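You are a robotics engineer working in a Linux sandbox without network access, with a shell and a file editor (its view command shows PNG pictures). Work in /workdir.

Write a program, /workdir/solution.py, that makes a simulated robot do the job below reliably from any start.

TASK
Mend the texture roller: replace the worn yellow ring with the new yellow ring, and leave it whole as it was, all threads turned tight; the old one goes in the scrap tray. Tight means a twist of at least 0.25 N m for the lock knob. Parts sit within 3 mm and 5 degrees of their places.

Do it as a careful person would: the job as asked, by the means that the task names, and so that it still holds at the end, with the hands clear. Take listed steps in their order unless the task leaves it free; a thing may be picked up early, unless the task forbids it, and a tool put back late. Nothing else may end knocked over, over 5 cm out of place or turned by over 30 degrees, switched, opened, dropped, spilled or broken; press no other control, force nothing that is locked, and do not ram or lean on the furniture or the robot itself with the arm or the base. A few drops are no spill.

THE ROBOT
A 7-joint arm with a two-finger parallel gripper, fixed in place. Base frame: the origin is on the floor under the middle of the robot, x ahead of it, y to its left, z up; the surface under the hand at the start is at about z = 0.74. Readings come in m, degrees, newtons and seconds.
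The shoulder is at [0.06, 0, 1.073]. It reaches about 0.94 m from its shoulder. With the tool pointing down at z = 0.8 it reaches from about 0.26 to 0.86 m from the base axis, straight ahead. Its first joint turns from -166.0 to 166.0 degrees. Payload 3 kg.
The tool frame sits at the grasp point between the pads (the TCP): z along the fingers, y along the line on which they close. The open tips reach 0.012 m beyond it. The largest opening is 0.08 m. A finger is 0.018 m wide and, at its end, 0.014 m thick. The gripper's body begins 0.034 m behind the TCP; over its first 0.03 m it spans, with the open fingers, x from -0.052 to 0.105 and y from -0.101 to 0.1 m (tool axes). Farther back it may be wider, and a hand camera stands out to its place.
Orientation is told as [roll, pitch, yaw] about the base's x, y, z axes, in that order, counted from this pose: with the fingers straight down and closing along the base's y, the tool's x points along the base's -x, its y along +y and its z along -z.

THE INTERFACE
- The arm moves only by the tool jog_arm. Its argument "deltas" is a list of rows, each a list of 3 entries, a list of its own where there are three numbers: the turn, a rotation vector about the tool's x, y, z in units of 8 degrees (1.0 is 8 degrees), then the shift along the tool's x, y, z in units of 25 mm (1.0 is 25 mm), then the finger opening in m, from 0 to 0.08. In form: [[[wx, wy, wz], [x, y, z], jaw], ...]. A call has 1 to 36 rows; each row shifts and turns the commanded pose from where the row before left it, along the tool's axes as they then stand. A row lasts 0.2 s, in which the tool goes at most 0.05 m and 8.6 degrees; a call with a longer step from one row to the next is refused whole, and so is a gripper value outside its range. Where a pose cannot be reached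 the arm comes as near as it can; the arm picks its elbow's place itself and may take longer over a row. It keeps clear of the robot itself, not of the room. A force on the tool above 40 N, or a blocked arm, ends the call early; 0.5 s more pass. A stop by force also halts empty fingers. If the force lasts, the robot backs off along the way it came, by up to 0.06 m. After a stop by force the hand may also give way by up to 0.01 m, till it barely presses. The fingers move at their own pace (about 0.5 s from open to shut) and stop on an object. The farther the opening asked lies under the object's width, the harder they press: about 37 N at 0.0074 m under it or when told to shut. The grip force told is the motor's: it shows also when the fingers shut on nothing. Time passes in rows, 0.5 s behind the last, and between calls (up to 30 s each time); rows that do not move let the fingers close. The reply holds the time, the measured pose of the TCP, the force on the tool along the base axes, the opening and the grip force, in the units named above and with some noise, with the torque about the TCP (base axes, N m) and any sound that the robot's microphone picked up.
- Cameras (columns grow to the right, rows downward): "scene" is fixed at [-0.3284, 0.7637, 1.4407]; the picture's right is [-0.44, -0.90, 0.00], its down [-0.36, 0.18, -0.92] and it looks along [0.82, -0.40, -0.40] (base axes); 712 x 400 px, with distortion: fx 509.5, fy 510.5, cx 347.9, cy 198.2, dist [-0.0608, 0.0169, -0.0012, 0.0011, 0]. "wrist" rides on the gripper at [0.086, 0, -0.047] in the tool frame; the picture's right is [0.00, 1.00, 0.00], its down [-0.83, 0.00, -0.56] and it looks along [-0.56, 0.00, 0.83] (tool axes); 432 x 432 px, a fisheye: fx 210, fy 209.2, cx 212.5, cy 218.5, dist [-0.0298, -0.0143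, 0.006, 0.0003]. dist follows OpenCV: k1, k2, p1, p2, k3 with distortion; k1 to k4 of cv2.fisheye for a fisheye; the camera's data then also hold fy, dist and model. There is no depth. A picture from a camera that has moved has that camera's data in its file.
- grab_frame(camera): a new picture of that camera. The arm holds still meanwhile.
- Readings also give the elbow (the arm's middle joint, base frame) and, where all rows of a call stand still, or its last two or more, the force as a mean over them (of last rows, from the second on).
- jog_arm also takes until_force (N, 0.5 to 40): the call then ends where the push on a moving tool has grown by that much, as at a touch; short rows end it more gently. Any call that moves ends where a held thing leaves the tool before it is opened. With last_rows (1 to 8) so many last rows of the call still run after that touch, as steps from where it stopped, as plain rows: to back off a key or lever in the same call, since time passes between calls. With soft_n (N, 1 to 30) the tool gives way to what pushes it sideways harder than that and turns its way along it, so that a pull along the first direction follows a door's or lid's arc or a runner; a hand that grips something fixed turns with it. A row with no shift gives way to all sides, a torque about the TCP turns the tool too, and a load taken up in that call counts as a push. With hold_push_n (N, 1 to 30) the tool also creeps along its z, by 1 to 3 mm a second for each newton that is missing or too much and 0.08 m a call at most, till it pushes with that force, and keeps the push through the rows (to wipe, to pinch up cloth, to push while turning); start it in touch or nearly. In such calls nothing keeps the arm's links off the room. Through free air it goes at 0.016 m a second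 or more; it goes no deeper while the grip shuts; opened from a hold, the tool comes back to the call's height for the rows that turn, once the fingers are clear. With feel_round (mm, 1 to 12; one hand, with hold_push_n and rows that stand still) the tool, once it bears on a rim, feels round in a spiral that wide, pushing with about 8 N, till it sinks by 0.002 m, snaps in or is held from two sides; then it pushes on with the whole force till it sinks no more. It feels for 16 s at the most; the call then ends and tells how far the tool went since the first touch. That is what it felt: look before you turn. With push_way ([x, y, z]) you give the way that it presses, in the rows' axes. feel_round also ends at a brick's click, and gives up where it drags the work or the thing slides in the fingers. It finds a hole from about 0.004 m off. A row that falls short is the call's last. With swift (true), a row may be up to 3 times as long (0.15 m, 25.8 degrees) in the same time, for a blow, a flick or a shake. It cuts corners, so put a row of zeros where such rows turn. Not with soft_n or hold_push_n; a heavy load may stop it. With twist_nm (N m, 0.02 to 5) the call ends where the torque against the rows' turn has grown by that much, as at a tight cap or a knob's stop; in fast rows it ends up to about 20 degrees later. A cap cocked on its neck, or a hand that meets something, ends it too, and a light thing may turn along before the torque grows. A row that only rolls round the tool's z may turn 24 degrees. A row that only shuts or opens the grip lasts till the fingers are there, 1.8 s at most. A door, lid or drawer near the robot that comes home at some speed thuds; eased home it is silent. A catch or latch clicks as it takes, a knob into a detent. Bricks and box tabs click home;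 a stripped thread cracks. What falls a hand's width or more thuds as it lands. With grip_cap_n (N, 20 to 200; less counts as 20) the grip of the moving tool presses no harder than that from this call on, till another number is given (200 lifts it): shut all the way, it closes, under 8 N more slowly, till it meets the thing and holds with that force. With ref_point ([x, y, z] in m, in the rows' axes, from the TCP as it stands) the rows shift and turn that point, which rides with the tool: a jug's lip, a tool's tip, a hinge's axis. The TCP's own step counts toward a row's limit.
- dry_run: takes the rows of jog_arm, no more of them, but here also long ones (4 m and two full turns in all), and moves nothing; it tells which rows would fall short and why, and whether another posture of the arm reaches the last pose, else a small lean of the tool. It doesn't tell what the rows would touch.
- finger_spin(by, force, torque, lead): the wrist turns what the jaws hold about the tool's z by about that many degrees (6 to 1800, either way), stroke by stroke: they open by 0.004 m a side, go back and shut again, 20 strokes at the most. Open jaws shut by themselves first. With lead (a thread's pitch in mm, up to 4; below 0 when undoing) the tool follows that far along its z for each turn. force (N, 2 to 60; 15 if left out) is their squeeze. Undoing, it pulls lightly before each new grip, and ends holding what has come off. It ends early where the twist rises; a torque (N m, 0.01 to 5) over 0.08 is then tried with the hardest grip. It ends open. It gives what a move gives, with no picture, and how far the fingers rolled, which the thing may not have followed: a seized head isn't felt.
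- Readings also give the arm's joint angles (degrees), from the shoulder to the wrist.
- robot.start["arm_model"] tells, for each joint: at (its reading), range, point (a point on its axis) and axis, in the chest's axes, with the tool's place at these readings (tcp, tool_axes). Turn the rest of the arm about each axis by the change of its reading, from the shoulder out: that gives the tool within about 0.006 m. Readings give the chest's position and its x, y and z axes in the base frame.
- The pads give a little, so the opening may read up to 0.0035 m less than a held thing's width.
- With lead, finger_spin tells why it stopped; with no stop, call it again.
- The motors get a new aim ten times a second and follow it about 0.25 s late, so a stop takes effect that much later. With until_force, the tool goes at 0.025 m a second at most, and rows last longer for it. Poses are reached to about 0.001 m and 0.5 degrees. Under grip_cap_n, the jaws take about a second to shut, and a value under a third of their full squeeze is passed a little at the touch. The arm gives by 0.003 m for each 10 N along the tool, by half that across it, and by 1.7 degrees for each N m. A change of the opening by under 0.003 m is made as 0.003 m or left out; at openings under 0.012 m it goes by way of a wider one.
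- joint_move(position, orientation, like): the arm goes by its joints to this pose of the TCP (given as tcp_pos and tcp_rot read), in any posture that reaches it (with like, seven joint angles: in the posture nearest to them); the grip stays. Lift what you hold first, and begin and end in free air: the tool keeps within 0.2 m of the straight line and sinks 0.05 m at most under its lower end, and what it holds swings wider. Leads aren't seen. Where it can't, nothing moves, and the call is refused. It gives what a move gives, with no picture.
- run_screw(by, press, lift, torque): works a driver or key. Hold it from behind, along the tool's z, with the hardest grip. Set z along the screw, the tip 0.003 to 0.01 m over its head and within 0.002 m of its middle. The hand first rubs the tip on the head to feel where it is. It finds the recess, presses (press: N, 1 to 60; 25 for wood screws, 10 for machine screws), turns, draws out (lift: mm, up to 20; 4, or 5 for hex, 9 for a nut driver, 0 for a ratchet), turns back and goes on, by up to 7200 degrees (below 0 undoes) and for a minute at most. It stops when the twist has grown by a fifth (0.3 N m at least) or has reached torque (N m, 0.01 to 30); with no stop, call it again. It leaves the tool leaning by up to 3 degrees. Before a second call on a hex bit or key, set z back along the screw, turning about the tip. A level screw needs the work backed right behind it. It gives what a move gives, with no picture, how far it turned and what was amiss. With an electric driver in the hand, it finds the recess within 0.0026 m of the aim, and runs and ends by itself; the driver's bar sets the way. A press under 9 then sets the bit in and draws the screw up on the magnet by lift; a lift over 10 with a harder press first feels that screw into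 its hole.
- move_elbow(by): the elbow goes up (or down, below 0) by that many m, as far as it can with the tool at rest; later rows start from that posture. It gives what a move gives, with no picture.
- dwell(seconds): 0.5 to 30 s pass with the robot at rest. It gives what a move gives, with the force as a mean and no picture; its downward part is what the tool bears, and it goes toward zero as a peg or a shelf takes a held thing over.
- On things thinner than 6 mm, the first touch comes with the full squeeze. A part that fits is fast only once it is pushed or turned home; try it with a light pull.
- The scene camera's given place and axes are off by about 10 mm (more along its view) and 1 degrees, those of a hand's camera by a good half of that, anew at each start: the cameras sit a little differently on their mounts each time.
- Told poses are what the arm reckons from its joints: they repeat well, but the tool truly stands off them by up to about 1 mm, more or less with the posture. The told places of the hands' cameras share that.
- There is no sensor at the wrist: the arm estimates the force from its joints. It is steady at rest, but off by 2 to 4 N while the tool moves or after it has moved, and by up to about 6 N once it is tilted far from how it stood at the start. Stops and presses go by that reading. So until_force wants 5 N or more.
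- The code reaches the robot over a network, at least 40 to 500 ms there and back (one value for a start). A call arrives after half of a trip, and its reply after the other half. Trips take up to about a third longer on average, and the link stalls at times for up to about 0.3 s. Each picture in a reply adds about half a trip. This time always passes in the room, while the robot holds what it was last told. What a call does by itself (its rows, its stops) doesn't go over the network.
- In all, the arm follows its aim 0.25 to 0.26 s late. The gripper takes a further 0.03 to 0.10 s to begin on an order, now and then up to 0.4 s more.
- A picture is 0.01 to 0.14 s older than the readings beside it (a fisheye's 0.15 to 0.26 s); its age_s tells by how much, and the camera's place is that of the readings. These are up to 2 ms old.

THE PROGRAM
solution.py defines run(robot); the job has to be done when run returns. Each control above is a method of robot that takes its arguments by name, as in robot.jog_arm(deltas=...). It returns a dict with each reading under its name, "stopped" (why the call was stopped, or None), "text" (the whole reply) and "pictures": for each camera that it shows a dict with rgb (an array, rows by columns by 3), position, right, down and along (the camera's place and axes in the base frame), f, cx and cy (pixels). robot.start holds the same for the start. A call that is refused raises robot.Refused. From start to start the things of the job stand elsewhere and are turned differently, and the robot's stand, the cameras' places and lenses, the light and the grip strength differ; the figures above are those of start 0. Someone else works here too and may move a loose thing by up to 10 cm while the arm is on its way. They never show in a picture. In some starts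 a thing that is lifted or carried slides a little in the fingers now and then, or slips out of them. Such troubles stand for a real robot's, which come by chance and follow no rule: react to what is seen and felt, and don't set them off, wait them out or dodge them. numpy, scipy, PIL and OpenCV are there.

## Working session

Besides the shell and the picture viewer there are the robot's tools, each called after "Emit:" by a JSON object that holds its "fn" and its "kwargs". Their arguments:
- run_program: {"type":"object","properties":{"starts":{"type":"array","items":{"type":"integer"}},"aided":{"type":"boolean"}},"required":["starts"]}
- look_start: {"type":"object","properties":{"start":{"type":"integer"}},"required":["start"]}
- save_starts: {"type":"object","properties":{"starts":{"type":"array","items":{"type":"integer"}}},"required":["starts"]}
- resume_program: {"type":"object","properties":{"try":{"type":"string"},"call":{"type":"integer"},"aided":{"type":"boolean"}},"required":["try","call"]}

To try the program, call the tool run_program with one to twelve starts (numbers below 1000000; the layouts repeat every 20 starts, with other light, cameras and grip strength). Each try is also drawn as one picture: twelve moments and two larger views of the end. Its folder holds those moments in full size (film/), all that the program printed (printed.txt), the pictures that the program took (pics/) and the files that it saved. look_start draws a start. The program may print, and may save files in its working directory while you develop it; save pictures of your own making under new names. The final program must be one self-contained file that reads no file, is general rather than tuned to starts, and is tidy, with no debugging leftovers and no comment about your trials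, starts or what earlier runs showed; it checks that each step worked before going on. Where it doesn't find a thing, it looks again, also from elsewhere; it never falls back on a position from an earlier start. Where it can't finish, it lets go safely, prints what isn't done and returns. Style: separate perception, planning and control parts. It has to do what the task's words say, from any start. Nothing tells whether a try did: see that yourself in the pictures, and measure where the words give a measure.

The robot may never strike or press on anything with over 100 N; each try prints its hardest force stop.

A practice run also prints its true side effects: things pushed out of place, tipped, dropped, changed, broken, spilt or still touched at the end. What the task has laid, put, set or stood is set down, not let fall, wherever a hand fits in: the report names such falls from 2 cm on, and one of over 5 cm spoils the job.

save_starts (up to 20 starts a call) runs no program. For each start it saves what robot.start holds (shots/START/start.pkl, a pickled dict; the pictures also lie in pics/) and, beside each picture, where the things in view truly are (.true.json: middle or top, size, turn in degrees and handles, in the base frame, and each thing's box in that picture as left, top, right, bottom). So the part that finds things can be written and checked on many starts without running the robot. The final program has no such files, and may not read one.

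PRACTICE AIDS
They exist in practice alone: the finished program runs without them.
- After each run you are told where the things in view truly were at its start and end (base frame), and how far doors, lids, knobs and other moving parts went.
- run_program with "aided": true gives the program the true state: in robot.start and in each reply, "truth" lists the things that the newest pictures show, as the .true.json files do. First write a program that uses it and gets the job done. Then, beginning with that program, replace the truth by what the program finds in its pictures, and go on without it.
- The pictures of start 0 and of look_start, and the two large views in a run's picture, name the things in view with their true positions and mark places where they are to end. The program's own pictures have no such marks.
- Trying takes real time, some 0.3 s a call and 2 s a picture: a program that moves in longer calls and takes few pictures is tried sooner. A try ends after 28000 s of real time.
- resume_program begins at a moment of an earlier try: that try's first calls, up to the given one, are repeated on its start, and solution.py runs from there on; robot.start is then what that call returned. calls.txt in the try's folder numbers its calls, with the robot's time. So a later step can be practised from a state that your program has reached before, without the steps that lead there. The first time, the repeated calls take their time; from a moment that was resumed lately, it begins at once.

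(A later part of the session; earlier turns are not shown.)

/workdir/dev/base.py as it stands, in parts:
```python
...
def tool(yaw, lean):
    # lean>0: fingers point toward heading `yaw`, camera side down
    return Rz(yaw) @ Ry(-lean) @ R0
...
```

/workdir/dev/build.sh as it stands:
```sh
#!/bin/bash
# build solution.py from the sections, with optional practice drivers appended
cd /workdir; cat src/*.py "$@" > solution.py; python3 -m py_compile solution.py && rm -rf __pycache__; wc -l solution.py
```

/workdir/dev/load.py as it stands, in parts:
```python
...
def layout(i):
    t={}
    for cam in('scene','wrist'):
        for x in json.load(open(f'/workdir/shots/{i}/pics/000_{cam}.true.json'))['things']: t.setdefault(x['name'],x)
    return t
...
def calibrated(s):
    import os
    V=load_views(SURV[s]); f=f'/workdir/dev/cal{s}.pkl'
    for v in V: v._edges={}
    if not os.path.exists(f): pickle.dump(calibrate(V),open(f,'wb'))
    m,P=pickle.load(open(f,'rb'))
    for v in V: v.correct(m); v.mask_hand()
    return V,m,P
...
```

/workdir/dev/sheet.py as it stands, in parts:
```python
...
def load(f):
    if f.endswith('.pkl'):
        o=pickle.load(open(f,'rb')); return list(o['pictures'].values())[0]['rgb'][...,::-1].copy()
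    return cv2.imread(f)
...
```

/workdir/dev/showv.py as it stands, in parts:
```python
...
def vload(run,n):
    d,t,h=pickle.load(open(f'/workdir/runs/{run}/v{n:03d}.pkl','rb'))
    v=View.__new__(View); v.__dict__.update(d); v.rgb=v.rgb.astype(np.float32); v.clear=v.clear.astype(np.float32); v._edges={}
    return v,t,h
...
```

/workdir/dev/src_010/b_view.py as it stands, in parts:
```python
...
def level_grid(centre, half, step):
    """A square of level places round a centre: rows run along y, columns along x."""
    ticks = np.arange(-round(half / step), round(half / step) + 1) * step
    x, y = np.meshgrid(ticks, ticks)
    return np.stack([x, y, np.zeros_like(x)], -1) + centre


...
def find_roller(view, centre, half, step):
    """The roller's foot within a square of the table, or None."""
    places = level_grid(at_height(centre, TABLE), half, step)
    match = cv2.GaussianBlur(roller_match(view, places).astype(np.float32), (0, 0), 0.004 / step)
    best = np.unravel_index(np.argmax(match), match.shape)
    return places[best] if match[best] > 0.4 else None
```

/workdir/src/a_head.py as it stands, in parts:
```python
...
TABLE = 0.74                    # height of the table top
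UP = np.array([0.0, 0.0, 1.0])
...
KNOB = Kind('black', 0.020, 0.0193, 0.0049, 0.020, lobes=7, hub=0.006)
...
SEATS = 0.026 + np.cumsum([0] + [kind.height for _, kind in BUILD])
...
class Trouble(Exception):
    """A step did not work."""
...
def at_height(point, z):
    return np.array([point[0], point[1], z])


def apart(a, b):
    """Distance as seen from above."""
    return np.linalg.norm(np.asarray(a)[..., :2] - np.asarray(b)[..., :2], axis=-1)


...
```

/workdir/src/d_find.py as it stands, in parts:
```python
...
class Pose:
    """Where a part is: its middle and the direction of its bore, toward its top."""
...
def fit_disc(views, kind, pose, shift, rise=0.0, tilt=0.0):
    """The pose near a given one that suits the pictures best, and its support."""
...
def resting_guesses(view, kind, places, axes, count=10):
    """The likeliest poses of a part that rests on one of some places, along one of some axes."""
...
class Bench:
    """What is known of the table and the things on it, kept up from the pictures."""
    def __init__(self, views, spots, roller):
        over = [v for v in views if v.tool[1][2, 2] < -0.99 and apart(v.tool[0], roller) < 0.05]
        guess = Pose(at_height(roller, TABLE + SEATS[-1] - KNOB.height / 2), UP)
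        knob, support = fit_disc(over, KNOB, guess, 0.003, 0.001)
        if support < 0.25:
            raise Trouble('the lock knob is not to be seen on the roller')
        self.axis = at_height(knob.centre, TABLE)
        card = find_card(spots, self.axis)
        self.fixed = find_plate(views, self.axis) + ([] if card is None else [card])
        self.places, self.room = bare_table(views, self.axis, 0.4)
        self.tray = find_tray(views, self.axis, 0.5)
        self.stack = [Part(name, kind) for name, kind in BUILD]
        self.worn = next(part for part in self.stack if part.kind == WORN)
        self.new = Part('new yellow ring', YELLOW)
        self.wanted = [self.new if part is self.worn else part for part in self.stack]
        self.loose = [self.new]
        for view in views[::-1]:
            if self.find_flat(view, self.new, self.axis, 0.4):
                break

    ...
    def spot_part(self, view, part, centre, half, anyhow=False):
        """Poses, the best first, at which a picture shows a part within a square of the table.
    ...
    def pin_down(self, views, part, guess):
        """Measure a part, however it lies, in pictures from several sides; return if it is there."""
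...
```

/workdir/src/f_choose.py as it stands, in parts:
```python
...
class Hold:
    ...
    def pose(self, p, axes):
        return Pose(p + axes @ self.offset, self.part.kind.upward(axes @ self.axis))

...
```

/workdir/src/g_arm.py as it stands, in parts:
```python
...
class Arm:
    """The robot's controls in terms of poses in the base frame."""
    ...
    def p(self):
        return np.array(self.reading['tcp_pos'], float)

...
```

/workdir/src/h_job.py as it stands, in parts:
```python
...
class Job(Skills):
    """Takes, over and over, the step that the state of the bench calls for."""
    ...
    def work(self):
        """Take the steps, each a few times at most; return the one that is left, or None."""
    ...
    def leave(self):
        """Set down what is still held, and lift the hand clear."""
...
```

```bash
cd /workdir && cat src/h_job.py
```

```text
LOOK = 0.06                     # the hand takes its last look from this far over its goal
STRAIGHT_DOWN = 35.0            # leant this far, the hand camera looks straight down

# The round of looks over the roller: turn from its bearing, lean, way back and height.
SURVEY = ((-180, 0, 0.12, 0.36), (-270, 0, 0, 0.23), (-180, 0, 0, 0.23), (-90, 0, 0, 0.23),
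          (0, 0, 0, 0.23), (-20, 46, 0, 0.21), (-10, 35, 0.05, 0.36))


def need(thing, missing):
    if thing is None:
        raise Trouble(missing)
    return thing


class Skills:
    """Getting about, looking, taking and setting down."""

    def __init__(self, robot):
        self.arm = Arm(robot)
        self.planner = Planner(self.arm.kinematics)
        self.bench = self.tactics = self.hold = self.goal = None

    # ---- getting about ------------------------------------------------------------------

    def rise(self):
        """Lift the hand straight up; gently while it draws a part off the spindle."""
        arm = self.arm
        if self.hold is not None and apart(arm.p, self.bench.axis) < 0.03:
            pose, kind = self.hold.pose(arm.p, arm.axes), self.hold.part.kind
            way = TABLE + STUD_TOP + 0.005 - pose.centre[2] + kind.clearance(pose.axis)
            clear = arm.aim[0] + way * UP
            if way > 0 and all(arm.feel(clear, 0.005, 15) for _ in range(4)):
                raise Trouble(f'the {self.hold.part.name} does not come off the spindle')
        if arm.p[2] < HOVER - 0.005:
            arm.go(at_height(arm.aim[0], HOVER))

    def travel(self, goal, aside=0.0):
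        """Bring the hand to the hover pose over a goal."""
        arm, self.goal = self.arm, goal
        self.rise()
        if not self.planner.straight_is_good(arm.joints, goal):
            first, second = need(self.planner.swing(arm.joints, goal), 'there is no free way')
            arm.go(*(each[0] for each in arm.kinematics.forward(first[None])[:2]))
            arm.swing_to(second)
        arm.go(goal.hover + aside, goal.axes)

    def check_way_down(self, p, goal, but=None):
        way = self.arm.kinematics.follow(self.arm.joints, p, goal.axes)
        if not self.planner.is_free(way, self.bench.obstacles(but), goal.opening):
            raise Trouble('the way down is not free')

    # ---- looking ------------------------------------------------------------------------

    def look_from(self, p, heading, lean, obstacles):
        """A picture with the TCP at a place, the hand turned as nearly as it can to a heading."""
        goal = self.planner.reach(
            self.arm.joints, combine(heading + HEADINGS, [lean]),
            lambda rows: np.tile(p, (len(rows), 1)),
            lambda rows: 0.03 * np.abs(rows[:, 0] - heading), obstacles, 0.08)
        self.travel(need(goal, 'a place to look from is out of reach'))
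        return self.arm.picture()

    def looks_down(self, places, height):
        """Pictures from a height over some places, or from as near to them as is within reach."""
        arm, shoulder = self.arm, self.arm.kinematics.shoulder
        for place in places:
            out = (place - shoulder) * [1, 1, 0]
            eye = at_height(shoulder + unit(out) * np.clip(np.linalg.norm(out), 0.45, 0.85),
                            TABLE + height)
            goal = self.planner.reach(
                arm.joints, combine(hand_heading(arm.axes) + HEADINGS, [STRAIGHT_DOWN]),
                lambda rows: eye - hand_axes(*rows.T) @ arm.camera_on_tool[0], lambda rows: 0,
                self.bench.obstacles(), 0.08)
            if goal is not None:
                self.rise()
                arm.jaw = 0.08
                self.travel(goal)
                yield arm.picture()

    def glimpses(self):
        """The start's pictures, then new ones from round the robot."""
        for camera in ('wrist', 'scene'):
            yield self.arm.view_of(self.arm.robot.start, camera)
        for bearing in (0, 55, 110, -55, -110):
            yield self.look_from(0.42 * level(bearing) + (TABLE + 0.42) * UP, bearing - 180, 0, [])
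            yield self.arm.picture('scene')

    def survey(self):
        """Find the roller, look at it from all round, and learn the camera and the bench."""
        arm, missing = self.arm, 'the roller is not found'
        arm.jaw, arm.camera_error = 0.08, np.zeros(6)
        sightings = (find_roller(view, np.zeros(3), 1.0, 0.005) for view in self.glimpses())
        roller = need(next((place for place in sightings if place is not None), None), missing)
        views = []
        for turn, lean, back, height in SURVEY:
            bearing = heading_of(roller - arm.kinematics.shoulder)
            views.append(self.look_from(roller - back * level(bearing) + height * UP, bearing + turn,
                                        lean, [Post(roller, 0.04, TABLE + SEATS[-1] + 0.005)]))
            if len(views) == 1:
                roller = need(find_roller(views[0], roller, 0.2, 0.002), missing)
        arm.camera_error, spots = calibrate(views)
        for view in views:
            view.mask_hand()
        self.bench = Bench(views, spots, need(find_roller(views[0], roller, 0.05, 0.001), missing))
        self.tactics = Tactics(self.planner, self.bench)

    def round_roller(self, *offsets):
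        """Places at given distances from the roller and turns from its bearing."""
        bearing = heading_of(self.bench.axis - self.arm.kinematics.shoulder)
        return [self.bench.axis + far * level(bearing + turn) for far, turn in offsets]

    def scan(self, first):
        """Pictures from over a place, then from all over the table."""
        return self.looks_down([first] + self.round_roller(
            (0.2, 180), (0.2, -70), (0.2, 70), (0.5, 100), (0.5, -100)), 0.37)

    def search(self, part):
        """Find a part whose place is not known, however it lies."""
        bench, tried = self.bench, []
        for view in self.scan(self.arm.p):
            bench.refresh(view)
            for guess in bench.spot_part(view, part, view.origin, 0.35, anyhow=True):
                if len(tried) > 8 or any(apart(guess.centre, place) < 0.02 for place in tried):
                    continue
                tried.append(guess.centre)
                away = heading_of(guess.centre - bench.axis)
                sides = guess.centre + 0.08 * level(away + np.array([-100, 0, 100]))
                views = list(self.looks_down(sides, 0.29))
                if len(views) > 1 and bench.pin_down(views, part, guess):
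                    return
        raise Trouble(f'the {part.name} is not found')

    def search_tray(self):
        for view in self.scan(self.arm.p):
            self.bench.tray = find_tray([view], view.origin, 0.4)
            if self.bench.tray is not None:
                return
        raise Trouble('the scrap tray is not found')

    def look_at_hold(self):
        """Take a picture and measure how the held part sits in the fingers."""
        view, hold = self.arm.picture(), self.hold
        kind = hold.part.kind
        pose, support = fit_disc([view], kind, hold.pose(*view.tool), 0.002, 0.003)
        tilted, better = fit_disc([view], kind, pose, 0.002, 0.002, 0.12)
        if better > support + 0.05:
            pose, support = tilted, better
        if support > 0.25:
            self.hold = Hold.of(hold.part, pose, *view.tool)
        return view

    # ---- taking and setting down --------------------------------------------------------

    def close_on(self, part, pose):
        """Shut the fingers; return whether they hold the part across its middle."""
        arm = self.arm
        arm.set_jaw(0.0, grip_cap_n=40)
        if -0.005 < arm.width - 2 * part.kind.radius < 0.002:
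            arm.holding, self.hold = True, Hold.of(part, pose, arm.p, arm.axes)
            self.bench.take_away(part)
        return arm.holding

    def lose(self, part):
        """Note that a part has to be looked for."""
        self.bench.take_away(part)
        self.bench.loose.append(part)

    def grasp(self, part, pose, p, goal):
        """Come down round a part, close the fingers on it and lift it."""
        arm = self.arm
        if arm.feel(p, 0.004):
            if arm.p[2] > p[2] + 0.004:
                self.lose(part)
                raise Trouble(f'the hand met something over the {part.name}')
            p = at_height(p, arm.p[2] + 0.0015)
        for lift in (0, 0.002):
            arm.settle(p + lift * UP, goal.axes)
            if self.close_on(part, pose):
                return self.rise()
            arm.set_jaw(goal.opening)
        self.lose(part)
        raise Trouble(f'the fingers did not close on the {part.name}')

    def take(self, part, goal):
        """Pick up a loose part; return False if it has been moved meanwhile."""
        arm, bench, expected = self.arm, self.bench, part.pose
        self.rise()
        arm.jaw = goal.opening
        self.travel(goal)
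        arm.go(goal.p + LOOK * UP)
        view = arm.picture()
        if not bench.confirm(view, part) and bench.lies_well(part):
            if not bench.find_flat(view, part, expected.centre, 0.15):
                self.lose(part)
                return False
        bench.refresh(view, part)
        if apart(part.pose.centre, expected.centre) > 0.012:
            return False
        p = goal.p + part.pose.centre - expected.centre
        self.check_way_down(p, goal, part)
        self.grasp(part, part.pose, p, goal)
        return True

    def let_go(self):
        kind, self.hold = self.hold.part.kind, None
        self.arm.set_jaw(opening_for(kind))

    def set_down(self, spot, goal):
        """Lower the held part until it rests on a place, and let go."""
        arm, part = self.arm, self.hold.part
        p = self.hold.resting(spot, goal.axes)
        self.check_way_down(at_height(p, max(p[2], goal.p[2])), goal)
        if arm.p[2] > p[2] + LOOK + 0.01 or apart(arm.p, p) > 0.004:
            arm.go(p + LOOK * UP)
        rests = arm.feel(p + 0.004 * UP, 0.005) or arm.feel(p - 0.01 * UP, 0.001)
        if not rests or arm.p[2] > p[2] + 0.007:
            raise Trouble(f'the {part.name} did not come to rest at the expected height')
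        tilt = self.hold.pose(arm.p, arm.axes).tilt
        self.let_go()
        part.pose = Pose(spot + part.kind.height / 2 * UP, UP) if tilt < FLAT else None
        self.bench.loose.append(part)

    def lean_for(self, part):
        """The lean with which a part is brought to its place."""
        return 0.0 if part.kind in (KNOB, WORN) else LEAN

    def spot_for(self, part):
        spot = need(self.tactics.spot(self.arm.joints, part, self.lean_for(part)),
                    f'there is no room for the {part.name}')
        self.bench.reserve(spot)
        return spot

    def lay(self, spot=None):
        """Lay the held part on a free spot of the table."""
        arm, bench, part = self.arm, self.bench, self.hold.part
        spot = self.spot_for(part) if spot is None else spot
        goal = need(self.tactics.carry(arm.joints, self.hold, spot),
                    f'there is no way to lay the {part.name} down')
        self.travel(goal)
        arm.go(goal.p + LOOK * UP)
        bench.refresh(self.look_at_hold())
        if any(thing.distance(spot) < part.kind.radius + 0.02 for thing in bench.obstacles()):
            raise Trouble(f'the spot for the {part.name} is taken')
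        self.set_down(spot, goal)

    def shift(self, part):
        """Take a loose part in any way and lay it where it is easy to take."""
        goal = need(self.tactics.any_grip(self.arm.joints, part), f'the {part.name} is out of reach')
        if self.take(part, goal):
            self.lay()

    def fetch(self, part):
        """Take a loose part as its place needs it, or else lay it where that can be done.

        Returns whether the part is now in the hand.
        """
        goal = self.tactics.grip(self.arm.joints, part, part.pose, self.lean_for(part))
        if goal is not None and goal.cost > 2:
            other = self.tactics.any_grip(self.arm.joints, part)
            if other is not None and other.cost < goal.cost - 1.5:
                goal = None
        if goal is not None:
            return self.take(part, goal)
        self.shift(part)
        return False


class Job(Skills):
    """Takes, over and over, the step that the state of the bench calls for."""

    def __init__(self, robot):
        super().__init__(robot)
        self.scrapped = self.tight = self.inspected = self.muddled = False

    def take_off(self):
        """Take the top part off the spindle and lay it on the table."""
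        arm, bench, part = self.arm, self.bench, self.bench.stack[-1]
        pose = bench.seat(part.kind, len(bench.stack) - 1)
        goal = need(self.tactics.grip(arm.joints, part, pose, LEAN),
                    f'the {part.name} is out of reach')
        self.rise()
        arm.jaw = goal.opening
        self.travel(goal)
        view = arm.picture()
        bench.refresh(view)
        spot, shift = self.spot_for(part), find_stud(view, bench.axis) - bench.axis
        self.check_way_down(goal.p + shift, goal, part)
        arm.go(at_height(goal.p + shift, max(goal.p[2] + 0.01, TABLE + STUD_TOP + 0.005)))
        self.grasp(part, Pose(pose.centre + shift, UP), goal.p + shift, goal)
        self.lay(spot)

    def spin_knob(self, height, turns, torque):
        """Centre the fingers round the knob and spin it; return why that stopped early, or ''."""
        arm, bench, knob = self.arm, self.bench, self.bench.wanted[-1]
        p = bench.axis + (SEATS[-2] + height) * UP
        if apart(arm.p, p) > 0.006 or arm.axes[2, 2] > -0.99:
            goal = self.tactics.grip(arm.joints, knob, bench.seat(KNOB, len(BUILD) - 1), 0.0)
            arm.jaw = opening_for(KNOB, 0.024)
            self.travel(need(goal, 'the lock knob is out of reach'))
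        upright = hand_axes(hand_heading(arm.axes), 0.0)
        if arm.jog(p, upright, 0.004, until_force=8):
            raise Trouble('the hand met something at the lock knob')
        arm.settle(p, upright)
        stopped = arm.spin(turns, torque)
        if arm.width < 1.5 * KNOB.radius:
            self.lose(knob)
            raise Trouble('the lock knob is not on its stud')
        return stopped

    def unscrew(self):
        """Spin the knob off its stud and lay it on the table."""
        arm, knob, self.tight = self.arm, self.bench.wanted[-1], False
        if not any('come off' in self.spin_knob(min(0.015 + 0.003 * count, 0.022), -2.5, 1.0)
                   for count in range(6)):
            raise Trouble('the lock knob does not come off')
        if not self.close_on(knob, Pose(arm.p + 0.005 * arm.axes[:, 2], UP)):
            self.lose(knob)
            raise Trouble('the lock knob is not in the fingers')
        self.rise()
        self.lay()

    def scrap(self):
        """Set the worn ring down in the tray."""
        arm, bench, part = self.arm, self.bench, self.bench.worn
        if bench.tray.holds(part.pose) and self.tactics.any_grip(arm.joints, part) is None:
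            self.scrapped = True
        elif self.fetch(part):
            for _ in range(3):
                tray = bench.tray
                goal = need(self.tactics.carry(arm.joints, self.hold, tray.centre + TRAY_FLOOR * UP),
                            'the scrap tray is out of reach')
                self.travel(goal)
                found = find_tray([self.look_at_hold()], tray.centre, 0.13)
                if found is None:
                    self.lay()
                    bench.tray = None
                    return
                bench.tray = found
                if apart(found.centre, tray.centre) < 0.012:
                    self.set_down(found.centre + TRAY_FLOOR * UP, goal)
                    self.scrapped = True
                    return

    def put_on(self):
        """Thread the next part on the spindle, down to its seat."""
        arm, bench, index = self.arm, self.bench, len(self.bench.stack)
        part = bench.wanted[index]
        if not self.fetch(part):
            return
        goal = need(self.tactics.carry(arm.joints, self.hold, bench.axis + SEATS[index] * UP),
                    'the spindle is out of reach')
        self.travel(goal, -0.045 * level(goal.choice[0]))
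        view = self.look_at_hold()
        if self.hold.pose(*view.tool).tilt > 5:
            raise Trouble(f'the {part.name} sits askew in the fingers')
        p = self.hold.resting(find_stud(view, bench.axis) + SEATS[index] * UP, goal.axes)
        over = p + (STUD_TOP + 0.006 - SEATS[index]) * UP
        arm.go(at_height(over, max(over[2], arm.p[2])))
        arm.go(over)
        arm.settle(over, goal.axes)
        touched = arm.feel(at_height(arm.aim[0], p[2] - 0.01), 0.002)
        for above in (0.004, 0.007, 0.007):
            if arm.p[2] > p[2] + above:
                arm.feel_round()
        if not touched or abs(arm.p[2] - p[2]) > 0.007:
            raise Trouble(f'the {part.name} did not go down to its seat')
        self.let_go()
        bench.stack.append(part)

    def start_knob(self):
        """Set the knob on the stud and give it its first turns."""
        arm, bench, knob = self.arm, self.bench, self.bench.wanted[-1]
        if not self.fetch(knob):
            return
        top = bench.axis + STUD_TOP * UP
        goal = need(self.tactics.carry(arm.joints, self.hold, top), 'the spindle is out of reach')
        self.travel(goal)
        view = self.look_at_hold()
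        if self.hold.pose(*view.tool).tilt > 5:
            raise Trouble('the lock knob sits askew in the fingers')
        p = self.hold.resting(top, goal.axes)
        arm.go(p + 0.005 * UP)
        arm.settle(p + 0.005 * UP, goal.axes)
        if arm.feel(arm.aim[0] - 0.014 * UP, 0.001) and arm.p[2] > p[2] - 0.002:
            arm.feel_round()
        if arm.p[2] < p[2] - 0.007:
            self.lay()
            self.lose(knob)
            raise Trouble('the lock knob did not meet its thread')
        self.hold = None
        bench.stack.append(knob)
        arm.spin(1.5, 2 * TIGHT_NM)

    def tighten(self):
        """Spin the knob down, and try once more that it is tight."""
        for _ in range(4):
            if self.spin_knob(0.019, 2.5, 2 * TIGHT_NM):
                break
        self.tight = any('torque asked for' in self.spin_knob(0.017, 0.25, margin * TIGHT_NM)
                         for margin in (2, 1.6))
        if not self.tight:
            self.unscrew()
            raise Trouble('the lock knob did not get tight')

    def inspect(self):
        """Look at the finished roller and into the tray."""
        bench = self.bench
        views = list(self.looks_down(self.round_roller((0.17, 145), (0.17, 215)), 0.33))
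        if not any(roller_match(view, bench.axis[None, None]) > 0.3 for view in views):
            raise Trouble('the rings do not show in their order')
        if not bench.knob_is_home(views):
            self.unscrew()
            raise Trouble('the lock knob was not all the way down')
        for view in self.looks_down([bench.tray.centre], 0.3):
            bench.tray = find_tray([view], bench.tray.centre, 0.13)
            self.scrapped = (bench.tray is not None
                             and bench.find_flat(view, bench.worn, bench.tray.centre, 0.05))
        if not self.scrapped:
            self.lose(bench.worn)
            raise Trouble('the worn yellow ring is not seen in the scrap tray')
        self.inspected = True

    def get_clear(self):
        """Free the hand after a step that did not work."""
        if self.hold is None and self.arm.jaw < 0.02:
            self.arm.set_jaw(0.07)
        self.rise()
        self.muddled = False

    def next_step(self):
        """A word on the step that comes next, and the step; None when the job is done."""
        bench = self.bench
        if self.muddled:
            return 'get the hand clear', self.get_clear
        if bench is None:
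            return 'look at the bench', self.survey
        if self.hold is not None:
            return f'lay the {self.hold.part.name} down', self.lay
        if bench.tray is None:
            return 'look for the scrap tray', self.search_tray
        for part in bench.loose:
            if part.pose is None:
                return f'look for the {part.name}', partial(self.search, part)
        for part in bench.loose:
            if not bench.lies_well(part) and not (part is bench.worn and self.scrapped):
                return f'lay the {part.name} straight', partial(self.shift, part)
        if bench.stack != bench.wanted[:len(bench.stack)]:
            top = bench.stack[-1]
            return f'take off the {top.name}', self.unscrew if top.kind == KNOB else self.take_off
        if not self.scrapped:
            return 'put the worn yellow ring in the scrap tray', self.scrap
        if bench.stack != bench.wanted:
            part = bench.wanted[len(bench.stack)]
            return f'put on the {part.name}', self.start_knob if part.kind == KNOB else self.put_on
        if not self.tight:
            return 'turn the lock knob tight', self.tighten
        if not self.inspected:
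            return 'look the work over', self.inspect
        return None

    def work(self):
        """Take the steps, each a few times at most; return the one that is left, or None."""
        failures = Counter()
        for _ in range(150):
            word, step = self.next_step() or (None, None)
            if word is None or failures[word] > 4:
                break
            print(word)
            self.goal = None
            try:
                step()
            except Dropped:
                print(f'  the {self.hold.part.name} has slipped out of the fingers')
                self.lose(self.hold.part)
                self.hold, self.muddled = None, True
            except Trouble as trouble:
                print(f'  trouble: {trouble}')
                failures[word] += 1
                self.muddled = True
                if self.goal is not None:
                    self.planner.shunned.append(self.goal.joints)
        return word

    def leave(self):
        """Set down what is still held, and lift the hand clear."""
        arm = self.arm
        if self.hold is not None:
            with suppress(Trouble):
                arm.feel(at_height(arm.aim[0], TABLE), 0.004)
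            with suppress(Trouble):
                self.let_go()
        with suppress(Trouble):
            arm.go(at_height(arm.aim[0], max(arm.p[2], HOVER + 0.05)))


def run(robot):
    job = Job(robot)
    left = job.work()
    job.leave()
    print('done' if left is None else f'not done: {left}, and the steps after that')
```

```bash
cd /workdir && cat dev/drv_log.py dev/load.py dev/showv.py dev/lg.sh; nproc; free -g; ls runs
```

```text
# ---- practice logging ----
import pickle, time, builtins, traceback
LOG=open('log.txt','w'); np.set_printoptions(precision=4,suppress=True,linewidth=250,legacy='1.25')
def log(*a): builtins.print(*a,file=LOG,flush=True)
def print(*a):
    log('##',*a); t=' '.join(map(str,a))
    if 'trouble' in t or 'done' in t or 'look for' in t: builtins.print(t)
STATE={'n':0,'pic':0,'truth':None,'job':None}
class Spy:
    def __init__(s,r): s._r=r; s.start=r.start; s.Refused=r.Refused
    def __getattr__(s,name):
        def f(**k):
            STATE['n']+=1
            try: o=getattr(s._r,name)(**k)
            except s.Refused as e: log(STATE['n'],name,'REFUSED',e); raise
            if name=='grab_frame':
                STATE['truth']=o.get('truth'); return o
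            if name=='dwell': return o
            a={x:y for x,y in k.items() if x not in('deltas','like','orientation','position','push_way')}
            extra=[l for l in o['text'].split('\n') if not l.startswith(('t:','tcp','ft_','width','finger_f','joint','elbow','chest','stopped','done'))]
            log(STATE['n'],name[:6],len(k.get('deltas',[])),a or '','t%.0f'%o['t'],o['tcp_pos'],o['tcp_rot'],'F',o['ft_force'],'w',o['width'],(o['stopped'] or '')[:150],'|'.join(extra)[:260],np.round(o['joint angles']) if name in('finger_spin','joint_move') else '')
            return o
        return f
_picture=Arm.picture
def picture(self,camera='wrist'):
    v=_picture(self,camera); STATE['pic']+=1; j=STATE['job']
    d=dict(v.__dict__); d['rgb']=np.uint8(v.rgb); d['clear']=np.uint8(v.clear)
    pickle.dump((d,STATE['truth'],j.hold and (j.hold.part.name,j.hold.offset,j.hold.axis)),open('v%03d.pkl'%STATE['n'],'wb')); log(STATE['n'],'PICTURE',np.degrees(self.joints).round())
    return v
Arm.picture=picture
def terr(c):
    T=[t for t in STATE['truth'] or [] if 'centre' in t]
    if not T: return ''
    t=min(T,key=lambda t:np.linalg.norm(np.array(t['centre'])-c)); return '%s err %s tilt %s'%(t['name'],((c-t['centre'])*1e3).round(1),t.get('tilt'))
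def spy(name,show):
    f=globals()[name]
    def g(*a,**k):
        r=f(*a,**k); s=show(r,*a,**k)
        if s: log('    ',name,s)
        return r
    globals()[name]=g
def show_fit(r,views,kind,pose,shift,rise=0,tilt=0):
    import sys
    who=sys._getframe(2).f_code.co_name
    if who in('confirm',) and r[1]>0.45 or who=='<listcomp>' or who=='find_lying': return ''
    return '%s %s %.2f moved %s tilt %.1f %s'%(who,kind.colour,r[1],((r[0].centre-pose.centre)*1e3).round(1),r[0].tilt,terr(r[0].centre))
spy('fit_disc',show_fit)
spy('find_stud',lambda r,v,a:'None' if r is None else str(((r-a)*1e3).round(2)))
spy('find_tray',lambda r,*a:'None' if r is None else '%s %.1f'%(r.centre,r.heading))
spy('find_lying',lambda r,v,kind,c,h:'%s %s'%(kind.colour,[(p.centre,round(q,2)) for p,q in r])) 
spy('calibrate',lambda r,v:'%s %s'%((r[0][:3]*1e3).round(2),np.degrees(r[0][3:]).round(2)))
spy('fingertip_shift',lambda r,*a:'None' if r is None else str((r*1e3).round(2)))
_reach=Planner.reach
def reach(self,*a,**k):
    import sys
    g=_reach(self,*a,**k); log('     plan',sys._getframe(1).f_code.co_name,g and 'h %.0f lean %.0f cost %.2f %s %s'%(g.heading,g.lean,g.cost,g.p,np.degrees(g.joints).round())); return g
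Planner.reach=reach
_next=Job.next_step
def next_step(self):
    if self.bench is not None:
        pickle.dump({k:v for k,v in self.__dict__.items() if k not in('arm','planner','tactics')}|{'cam':self.arm.camera_error,'on_tool':self.arm.camera_on_tool,'kin':self.arm.kinematics,'aim':self.arm.aim,'jaw':self.arm.jaw,'held':self.arm.held_width} ,open('s%03d.pkl'%STATE['n'],'wb')) if False else None
    log('-- call',STATE['n']); return _next(self)
Job.next_step=next_step
def run(robot):
    STATE['job']=job=Job(Spy(robot))
    try: job.work()
    except Exception: log(traceback.format_exc()); raise
import glob, json, pickle, sys, numpy as np, cv2
np.set_printoptions(precision=4,suppress=True,linewidth=200)
SRC=''.join(open(f).read() for f in sorted(glob.glob('/workdir/src/*.py')))
exec(compile(SRC,'src','exec'))
def layout(i):
    t={}
    for cam in('scene','wrist'):
        for x in json.load(open(f'/workdir/shots/{i}/pics/000_{cam}.true.json'))['things']: t.setdefault(x['name'],x)
    return t
def start(i): return pickle.load(open(f'/workdir/shots/{i}/start.pkl','rb'))
def load_views(f):
    out=[]
    for d in pickle.load(open(f,'rb')):
        v=View.__new__(View); v.__dict__.update(d); out.append(v)
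    return out
SURV={s:f'/workdir/runs/00{6 if s in (0,5,10,13) else 7}_start{s}/views.pkl' for s in (0,5,10,13,9,15,18,4)}
def calibrated(s):
    import os
    V=load_views(SURV[s]); f=f'/workdir/dev/cal{s}.pkl'
    for v in V: v._edges={}
    if not os.path.exists(f): pickle.dump(calibrate(V),open(f,'wb'))
    m,P=pickle.load(open(f,'rb'))
    for v in V: v.correct(m); v.mask_hand()
    return V,m,P
def snap(run,i,m):
    o=pickle.load(open(glob.glob(f'/workdir/runs/{run}/snap_{i:03d}_*.pkl')[0],'rb')); s=start(9)
    R=axes_from_reading(s['tcp_rot']); oo,A=View(s['pictures']['wrist']).told
    v=View(o['pictures']['wrist'],(R.T@(oo-s['tcp_pos']),R.T@A),o['state']['width']); v.correct(m); v.mask_hand(); return v,o
exec(open('/workdir/dev/load.py').read())
def vload(run,n):
    d,t,h=pickle.load(open(f'/workdir/runs/{run}/v{n:03d}.pkl','rb'))
    v=View.__new__(View); v.__dict__.update(d); v.rgb=v.rgb.astype(np.float32); v.clear=v.clear.astype(np.float32); v._edges={}
    return v,t,h
def crop(v,c=None,half=70,scale=4):
    im=np.uint8(v.rgb)
    if c is None: return cv2.resize(im,None,fx=half*2*scale/432,fy=half*2*scale/432,interpolation=cv2.INTER_CUBIC)
    u=np.int32(v.project(np.array(c,float))); im=np.pad(im,((half,half),(half,half),(0,0)))
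    u=np.clip(u,0,431)
    return cv2.resize(im[u[1]:u[1]+2*half,u[0]:u[0]+2*half],None,fx=scale,fy=scale,interpolation=cv2.INTER_CUBIC)
def sheet(ims,cols=3,out='/workdir/view/z.png'):
    while len(ims)%cols: ims.append(np.zeros_like(ims[0]))
    cv2.imwrite(out,np.vstack([np.hstack(ims[i:i+cols]) for i in range(0,len(ims),cols)])[...,::-1])
if __name__=='__main__' and len(sys.argv)>2:
    sheet([crop(vload(sys.argv[1],int(n))[0],None,54,4) for n in sys.argv[2:]],min(3,len(sys.argv)-2))
#!/bin/bash
# lg.sh run first last : condensed log between call numbers
awk -v a=$2 -v b=$3 '/^[0-9]+ /{n=$1} n>=a && n<=b' /workdir/runs/$1/log.txt | sed "s/mean force: \[[^]]*\]//; s/the force on the tool changed by as much as was asked[^|]*/FORCE/; s/jog_ar //; s/{'until_force': \([0-9]*\)}/uf\1/; s/, /,/g" | grep -v "^-- call" | cut -c1-${4:-160}
2
               total        used        free      shared  buff/cache   available
Mem:               3           0           3           0           0           3
Swap:              0           0           0
002_start9
003_start9
004_start13
005_start9
006_start0
006_start10
006_start13
006_start5
007_start15
007_start18
007_start4
007_start9
008_start1
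008_start18
009_start1
009_start18
010_start0
010_start10
010_start13
010_start15
010_start18
010_start4
010_start5
010_start9
011_start9
012_start9
```

```bash
cd /workdir && cat > dev/drv_log.py <<'EOF'


# ---- practice logging ----
import pickle, time, builtins, traceback, sys
LOG=open('log.txt','w'); np.set_printoptions(precision=4,suppress=True,linewidth=250,legacy='1.25')
def log(*a): builtins.print(*a,file=LOG,flush=True)
def print(*a):
    log('##',*a); t=' '.join(map(str,a))
    if 'trouble' in t or 'done' in t or 'slipped' in t or 'INJECT' in t: builtins.print(t)
STATE={'n':0,'pic':0,'truth':None,'job':None}
class Spy:
    def __init__(s,r): s._r=r; s.start=r.start; s.Refused=r.Refused
    def __getattr__(s,name):
        def f(**k):
            STATE['n']+=1
            try: o=getattr(s._r,name)(**k)
            except s.Refused as e: log(STATE['n'],name,'REFUSED',e); raise
            if name=='grab_frame':
                STATE['truth']=o.get('truth'); return o
            if name=='dwell': return o
            a={x:y for x,y in k.items() if x not in('deltas','like','orientation','position','push_way')}
            extra=[l for l in o['text'].split('\n') if not l.startswith(('t:','tcp','ft_','width','finger_f','joint','elbow','chest','stopped','done'))]
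            log(STATE['n'],name[:6],len(k.get('deltas',[])),a or '','t%.0f'%o['t'],o['tcp_pos'],o['tcp_rot'],'F',o['ft_force'],'w',o['width'],(o['stopped'] or '')[:150],'|'.join(extra)[:260],np.round(o['joint angles']) if name in('finger_spin','joint_move') else '')
            return o
        return f
_picture=Arm.picture
def picture(self,camera='wrist'):
    v=_picture(self,camera); STATE['pic']+=1; j=STATE['job']
    d=dict(v.__dict__); d['rgb']=np.uint8(v.rgb); d['clear']=np.uint8(v.clear)
    pickle.dump((d,STATE['truth'],j.hold and (j.hold.part.name,j.hold.offset,j.hold.axis)),open('v%03d.pkl'%STATE['n'],'wb')); log(STATE['n'],'PICTURE',np.degrees(self.joints).round())
    return v
Arm.picture=picture
def terr(c):
    T=[t for t in STATE['truth'] or [] if 'centre' in t]
    if not T: return ''
    t=min(T,key=lambda t:np.linalg.norm(np.array(t['centre'])-c)); return '%s err %s tilt %s'%(t['name'],((c-t['centre'])*1e3).round(1),t.get('tilt'))
def spy(name,show,owner=None):
    f=getattr(owner,name) if owner else globals()[name]
    def g(*a,**k):
        t=time.process_time(); r=f(*a,**k); t=time.process_time()-t; s=show(r,*a,**k)
        if s: log('    ',name,s,'(%.0fs)'%t if t>2 else '')
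        return r
    if owner: setattr(owner,name,g)
    else: globals()[name]=g
def pstr(p): return p and '%s tilt %.0f %s'%(p.centre,p.tilt,terr(p.centre))
def show_fit(r,views,kind,pose,shift,rise=0,tilt=0):
    who=sys._getframe(2).f_code.co_name
    if who=='confirm' and r[1]>0.45 or who in('<listcomp>','<genexpr>','spot_part'): return ''
    return '%s %s %.2f moved %s tilt %.1f %s'%(who,kind.colour,r[1],((r[0].centre-pose.centre)*1e3).round(1),r[0].tilt,terr(r[0].centre))
spy('fit_disc',show_fit)
spy('find_stud',lambda r,v,a:str(((r-a)*1e3).round(2)))
spy('find_tray',lambda r,*a:'None' if r is None else '%s %.1f'%(r.centre,r.heading))
spy('calibrate',lambda r,v:'%s %s'%((r[0][:3]*1e3).round(2),np.degrees(r[0][3:]).round(2)))
spy('fingertip_shift',lambda r,*a:'None' if r is None else str((r*1e3).round(2)))
spy('spot_part',lambda r,b,v,part,*a,**k:'%s: %s'%(part.name,[pstr(p) for p in r[:3]]),Bench)
spy('pin_down',lambda r,b,v,part,g:'%s %s %s'%(part.name,r,pstr(part.pose)),Bench)
spy('knob_is_home',lambda r,*a:str(r),Bench)
spy('reach',lambda g,*a,**k:'%s %s'%(sys._getframe(2).f_code.co_name,g and '%s cost %.2f %s %s'%(g.choice[:3].round(3),g.cost,g.p.round(3),np.degrees(g.joints).round())),Planner)
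_next=Job.next_step
def next_step(self):
    log('-- call',STATE['n']); return _next(self)
Job.next_step=next_step
def run(robot):
    STATE['job']=job=Job(Spy(robot))
    try:
        left=job.work(); job.leave(); print('done' if left is None else f'not done: {left}')
    except Exception: log(traceback.format_exc()); raise
EOF
dev/build.sh dev/drv_log.py
cat > dev/t11.py <<'EOF'
exec(open('/workdir/dev/load.py').read())
import time
for s in (0,5,10,13,9,15,18,4):
    V,m,P=calibrated(s); L=layout(s)
    t=time.time()
    r=find_roller(V[0],np.array(L['lock_knob']['centre'] if 'lock_knob' in L else [0.6,0,0]),0.05,0.001) if False else None
    if s==0: print(list(L))
    k=[v for n,v in L.items() if 'knob' in n][0]
    r=find_roller(V[0],np.array(k['centre']),0.05,0.001)
    b=Bench(V,P,r)
    new=[v for n,v in L.items() if 'new' in n][0]
    print(s,'%.1fs'%(time.time()-t),((b.axis-k['centre'])*1e3)[:2].round(1),b.new.pose and ((b.new.pose.centre-new['centre'])*1e3).round(1),b.tray,len(b.fixed))
    pickle.dump(b,open(f'/workdir/dev/bench{s}.pkl','wb'))
EOF
python3 dev/t11.py
```

```text
1906 solution.py
['red ring', 'new yellow ring', 'white spacer', 'green ring', 'end flange', 'lock knob', 'worn yellow ring', 'scrap tray']
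0 6.4s [ 0.5 -0.8] [ 0.5 -0.7  0. ] Tray(centre=array([0.6112, 0.425 , 0.74  ]), heading=np.float64(45.1132394630737)) 3
5 5.2s [-0.6  0.4] [-0.1  0.9  0. ] Tray(centre=array([0.0815, 0.684 , 0.74  ]), heading=np.float64(-0.5792928082774068)) 3
10 5.3s [-1.3  0.4] [-0.4  0.2  0. ] Tray(centre=array([0.031 , 0.7344, 0.74  ]), heading=np.float64(-0.17992767225985926)) 3Traceback (most recent call last):
  File "/workdir/dev/t11.py", line 10, in <module>
    b=Bench(V,P,r)
  File "src", line 700, in __init__
Trouble: the lock knob is not to be seen on the roller
```

```bash
cd /workdir && cat > dev/t12.py <<'EOF'
exec(open('/workdir/dev/load.py').read())
for s in (0,5,10,13,9,15,18,4):
    V,m,P=calibrated(s); L=layout(s)
    k=L['lock knob']
    r=find_roller(V[0],np.array(k['centre']),0.05,0.001)
    over = [v for v in V if v.tool[1][2, 2] < -0.99 and apart(v.tool[0], r) < 0.05]
    guess = Pose(at_height(r, TABLE + SEATS[-1] - KNOB.height / 2), UP)
    print(s,len(V),len(over),((r-k['centre'])*1e3)[:2].round(1),[apart(v.tool[0],r).round(3) for v in V])
    knob, support = fit_disc(over, KNOB, guess, 0.003, 0.001)
    print('   ',round(support,2),((knob.centre-k['centre'])*1e3).round(1),[round(fit_disc([v],KNOB,knob,0.0005)[1],2) for v in over])
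EOF
python3 dev/t12.py; grep -n "def disc_support" -A32 dev/src_010/d_find.py
```

```text
0 8 4 [3. 0.] [np.float64(0.432), np.float64(0.128), np.float64(0.009), np.float64(0.009), np.float64(0.01), np.float64(0.009), np.float64(0.01), np.float64(0.06)]
    0.44 [ 0.5 -0.8 -0.1] [0.46, 0.5, 0.51, 0.5]
5 8 4 [0. 4.] [np.float64(0.454), np.float64(0.147), np.float64(0.029), np.float64(0.029), np.float64(0.028), np.float64(0.028), np.float64(0.028), np.float64(0.076)]
    0.46 [-0.6  0.4  0.6] [0.49, 0.5, 0.54, 0.55]
10 8 4 [0. 4.] [np.float64(0.309), np.float64(0.12), np.float64(0.005), np.float64(0.005), np.float64(0.005), np.float64(0.005), np.float64(0.006), np.float64(0.051)]
    0.43 [-1.3  0.4  0.7] [0.48, 0.54, 0.56, 0.45]
13 8 4 [ 17. -13.] [np.float64(0.472), np.float64(0.135), np.float64(0.022), np.float64(0.022), np.float64(0.022), np.float64(0.023), np.float64(0.022), np.float64(0.067)]
    0.12 [-0.7  0.7 -1.7] [0.49, 0.54, 0.58, 0.55]
9 8 4 [0. 2.] [np.float64(0.409), np.float64(0.119), np.float64(0.001), np.float64(0.0), np.float64(0.0), np.float64(0.002), np.float64(0.001), np.float64(0.05)]
    0.49 [-0.7 -0.6  0.3] [0.44, 0.57, 0.57, 0.52]
15 8 4 [ 2. -3.] [np.float64(0.325), np.float64(0.123), np.float64(0.005), np.float64(0.004), np.float64(0.004), np.float64(0.004), np.float64(0.004), np.float64(0.053)]
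    0.48 [ 0.2 -0.1 -0.6] [0.47, 0.57, 0.54, 0.51]
18 8 4 [3. 1.] [np.float64(0.233), np.float64(0.123), np.float64(0.003), np.float64(0.003), np.float64(0.004), np.float64(0.004), np.float64(0.004), np.float64(0.053)]
    0.51 [-0.2 -0.4  0.4] [0.53, 0.54, 0.52, 0.49]
4 8 4 [ 1. -1.] [np.float64(0.268), np.float64(0.117), np.float64(0.005), np.float64(0.006), np.float64(0.006), np.float64(0.006), np.float64(0.006), np.float64(0.047)]
    0.5 [-0.1  0.8 -0.6] [0.5, 0.6, 0.48, 0.5]
24:def disc_support(view, kind, centres, axes, blur, count=48, lobe=None):
25-    """How well the outline of a part shows in a picture, for rows of poses.
26-
27-    lobe gives for each pose the direction of one of the rim's lobes.
28-    """
29-    toward = view.origin - centres
30-    facing = axes * np.sign((toward * axes).sum(-1, keepdims=True) + 1e-12)
31-    radial, tangent = circle(facing, toward, count)
32-    rim, along = kind.rim * radial, tangent
33-    if lobe is not None:
34-        angle = kind.lobes * np.arctan2(-tangent @ lobe[..., None], radial @ lobe[..., None])
35-        rim = rim + 0.0014 * np.cos(angle) * radial
36-        along = tangent - 0.0014 * kind.lobes / kind.rim * np.sin(angle) * radial
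37-    near, far = (centres[:, None] + side * kind.height / 2 * facing[:, None] for side in (1, -1))
38-    wall_shows = (radial * toward[:, None]).sum(-1) > kind.rim
39-    return view.support(
40-        np.concatenate([near + rim, near + kind.bore * radial[:, ::2], far + rim], 1),
41-        np.concatenate([along, tangent[:, ::2], along], 1),
42-        np.concatenate([np.where(wall_shows, 0.5, 1), np.ones((len(centres), count // 2)),
43-                        wall_shows], 1), blur)
44-
45-
46-def fit_disc(views, kind, pose, shift, rise=0.0, tilt=0.0):
47-    """The pose near a given one that suits the pictures best, and its support."""
48-    sideways = circle(pose.axis[None], np.ones((1, 3)), 4)[0][0, :2]
49-
50-    def axes_of(rows):
51-        return unit(pose.axis + rows[..., 3:5] @ sideways)
52-
53-    def score(rows, blur):
54-        lobe = np.c_[np.cos(rows[:, 5]), np.sin(rows[:, 5])] @ sideways if kind.lobes else None
55-        return np.mean([disc_support(view, kind, rows[:, :3], axes_of(rows), blur, lobe=lobe)
56-                        for view in views], 0)
```

```bash
cd /workdir && python3 - <<'EOF'
p='src/d_find.py'; s=open(p).read()
old=s[s.index("        guess = Pose(at_height(roller, TABLE + SEATS[-1] - KNOB.height / 2), UP)"):s.index("        if support < 0.25:\n            raise Trouble('the lock knob is not to be seen")]
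new='''        seats = level_grid(at_height(roller, TABLE + SEATS[-2]), 0.03, 0.002).reshape(-1, 3)
        fits = [fit_disc(over, KNOB, guess, 0.002, 0.001)
                for view in over for guess in resting_guesses(view, KNOB, seats, [UP], 1)]
        knob, support = max(fits, key=lambda fit: fit[1], default=(None, 0))
'''
s=s.replace(old,new); open(p,'w').write(s)
EOF
python3 dev/t11.py
```

```text
['red ring', 'new yellow ring', 'white spacer', 'green ring', 'end flange', 'lock knob', 'worn yellow ring', 'scrap tray']
0 10.4s [ 0.5 -0.8] [ 0.5 -0.7  0. ] Tray(centre=array([0.6112, 0.4249, 0.74  ]), heading=np.float64(44.97237863296214)) 3
5 12.7s [-0.5  0.5] [-0.1  0.9  0. ] Tray(centre=array([0.0816, 0.684 , 0.74  ]), heading=np.float64(89.47204905960923)) 3
10 12.0s [-1.3  0.4] [-0.4  0.2  0. ] Tray(centre=array([0.031 , 0.7343, 0.74  ]), heading=np.float64(-0.16754533087557927)) 3Traceback (most recent call last):
  File "/workdir/dev/t11.py", line 11, in <module>
    new=[v for n,v in L.items() if 'new' in n][0]
        ~~~~~~~~~~~~~~~~~~~~~~~~~~~~~~~~~~~~~~^^^
IndexError: list index out of range
```

```bash
cd /workdir && sed -i "s/new=\[v for n,v in L.items() if 'new' in n\]\[0\]/new=([v for n,v in L.items() if 'new' in n]+[{'centre':np.zeros(3)}])[0]/" dev/t11.py && python3 dev/t11.py 2>&1 | cut -c1-200
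cat > dev/t13.py <<'EOF'
__name__='x'
exec(open('/workdir/dev/showv.py').read())
import time
b=pickle.load(open('/workdir/dev/bench4.pkl','rb'))
print(sorted(int(f[-7:-4]) for f in glob.glob('/workdir/runs/010_start4/v*.pkl')))
EOF
python3 dev/t13.py; grep -n "##" runs/010_start4/log.txt | head -60
```

```text
['red ring', 'new yellow ring', 'white spacer', 'green ring', 'end flange', 'lock knob', 'worn yellow ring', 'scrap tray']
0 10.3s [ 0.5 -0.8] [ 0.5 -0.7  0. ] Tray(centre=array([0.6112, 0.4249, 0.74  ]), heading=np.float64(44.97237863296214)) 3
5 10.1s [-0.5  0.5] [-0.1  0.9  0. ] Tray(centre=array([0.0816, 0.684 , 0.74  ]), heading=np.float64(89.47204905960923)) 3
10 10.6s [-1.3  0.4] [-0.4  0.2  0. ] Tray(centre=array([0.031 , 0.7343, 0.74  ]), heading=np.float64(-0.16754533087557927)) 3
13 11.7s [-0.6  0.8] [407.  733.7 750. ] Tray(centre=array([0.0308, 0.684 , 0.74  ]), heading=np.float64(-0.19138431901757677)) 3
9 11.3s [-0.7 -0.6] [-0.6 -0.8  0. ] Tray(centre=array([0.3996, 0.6375, 0.74  ]), heading=np.float64(44.86905683762798)) 3
15 12.3s [ 0.2 -0.1] [ 2.1 -1.2  0. ] Tray(centre=array([ 0.5353, -0.5738,  0.74  ]), heading=np.float64(44.492195767541574)) 3
18 13.3s [-0.2 -0.4] [ 0.5 -0.   0. ] Tray(centre=array([0.685, 0.318, 0.74 ]), heading=np.float64(89.08463082947301)) 3
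4 12.7s [-0.1  0.8] [ 0.4 -1.2  0. ] Tray(centre=array([ 0.5311, -0.3644,  0.74  ]), heading=np.float64(45.15998973588463)) 3
[3, 6, 9, 12, 15, 18, 21, 37, 44, 58, 61, 70, 77, 86, 93, 103, 110, 120, 127, 139, 142, 156, 164, 173, 182, 189, 197, 203, 216, 224, 235, 241, 252, 258, 268, 275, 285, 293, 301, 308, 318, 327, 331, 337, 344, 352, 359, 367, 375, 382, 392, 400, 406]
2:## look at the bench
30:## take off the lock knob
55:## take off the end flange
73:##   trouble: the part has left the fingers
76:## look for the end flange
85:## take off the upper red ring
107:## take off the top spacer
130:## take off the green ring
154:## take off the middle spacer
180:## take off the worn yellow ring
194:##   trouble: the part has left the fingers
198:## look for the worn yellow ring
205:## take off the worn yellow ring
232:## put the worn yellow ring in the scrap tray
255:## put on the new yellow ring
277:## put on the new yellow ring
299:## put on the middle spacer
330:## put on the green ring
352:## put on the top spacer
373:## put on the upper red ring
395:## put on the end flange
417:## put on the end flange
439:## put on the lock knob
449:##   trouble: the part has left the fingers
452:## look for the lock knob
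460:## put on the lock knob
476:##   trouble: the lock knob did not meet the stud
479:## lay the lock knob down
491:## put on the lock knob
510:##   trouble: the lock knob did not meet the stud
513:## lay the lock knob down
525:## put on the lock knob
546:##   trouble: the lock knob did not meet the stud
549:## lay the lock knob down
561:## put on the lock knob
583:## turn the lock knob tight
602:##   trouble: the lock knob does not get tight
606:## turn the lock knob tight
626:##   trouble: the lock knob does not get tight
630:## turn the lock knob tight
646:##   trouble: the lock knob does not get tight
651:## not done: turn the lock knob tight
```

```bash
cd /workdir && cat > dev/t13.py <<'EOF'
__name__='x'
exec(open('/workdir/dev/showv.py').read())
import time
def tr(t,name): return [x for x in t if x['name']==name]
for run,bn,n,n2,idx,nm,stack in (('010_start4',4,58,61,7,'end flange',7),('010_start4',4,139,142,2,'worn yellow ring',2),('010_start4',4,327,331,8,'lock knob',8),('010_start4',4,331,352,8,'lock knob',8)):
    b=pickle.load(open(f'/workdir/dev/bench{bn}.pkl','rb'))
    part=b.stack[idx]; b.stack=b.stack[:stack]; b.loose=[part]
    v,t,h=vload(run,n); v2=vload(run,n2)[0]
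    print(nm,tr(t,nm))
    t0=time.time(); P=b.spot_part(v,part,v.origin,0.35,anyhow=True)
    print('  spot %.1fs'%(time.time()-t0),[(p.centre,round(p.tilt)) for p in P])
    if P:
        t0=time.time(); r=b.pin_down([v,v2],part,P[0]); print('  pin %.1fs'%(time.time()-t0),r,part.pose, part.pose and fit_disc([v,v2],part.kind,part.pose,0.0003)[1])
        if part.kind==KNOB:
            for a in (UP,-UP): print('   ',a,fit_disc([v,v2],KNOB,Pose(part.pose.centre,a),0.002,0.003,0.05))
EOF
python3 dev/t13.py 2>&1 | cut -c1-330
```

```text
end flange [{'name': 'end flange', 'centre': [0.305, -0.46, 0.745], 'size': [0.048, 0.048, 0.01], 'yaw': -130.0, 'tilt': 0, 'foot_top_z': [0.74, 0.75]}]
  spot 13.9s [(array([ 0.3047, -0.4595,  0.7441]), 0), (array([ 0.3046, -0.4596,  0.7448]), 1), (array([ 0.3046, -0.4596,  0.7449]), 1)]
  pin 2.2s True Pose(centre=array([ 0.3045, -0.4591,  0.745 ]), axis=array([0., 0., 1.])) 0.6955831467460569
worn yellow ring [{'name': 'worn yellow ring', 'centre': [0.322, -0.534, 0.805], 'size': [0.055, 0.055, 0.02], 'yaw': -134.0, 'tilt': 0, 'foot_top_z': [0.795, 0.815]}]
  spot 3.9s [(array([ 0.3213, -0.5336,  0.8059]), 5), (array([ 0.3213, -0.5337,  0.8064]), 4), (array([ 0.3202, -0.5343,  0.8147]), 3), (array([ 0.319 , -0.5349,  0.8245]), 1), (array([ 0.3194, -0.5336,  0.8553]), 3), (array([ 0.3193, -0.5335,  0.8554]), 3), (array([ 0.3191, -0.5337,  0.8567]), 2)]
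  pin 2.1s True Pose(centre=array([ 0.3227, -0.5325,  0.8028]), axis=array([0., 0., 1.])) 0.570206921243755
lock knob [{'name': 'lock knob', 'centre': [0.482, -0.439, 0.75], 'size': [0.04, 0.04, 0.02], 'yaw': 89.0, 'tilt': 180, 'foot_top_z': [0.74, 0.76]}]
  spot 24.2s [(array([ 0.6334, -0.6565,  0.7558]), 66), (array([ 0.4797, -0.4423,  0.7513]), 21), (array([ 0.4803, -0.4403,  0.7472]), 19), (array([ 0.4802, -0.441 ,  0.7491]), 18), (array([ 0.4815, -0.4372,  0.7468]), 177)]
  pin 11.9s False None None
Traceback (most recent call last):
  File "/workdir/dev/t13.py", line 15, in <module>
    for a in (UP,-UP): print('   ',a,fit_disc([v,v2],KNOB,Pose(part.pose.centre,a),0.002,0.003,0.05))
                                                               ^^^^^^^^^^^^^^^^
AttributeError: 'NoneType' object has no attribute 'centre'
```

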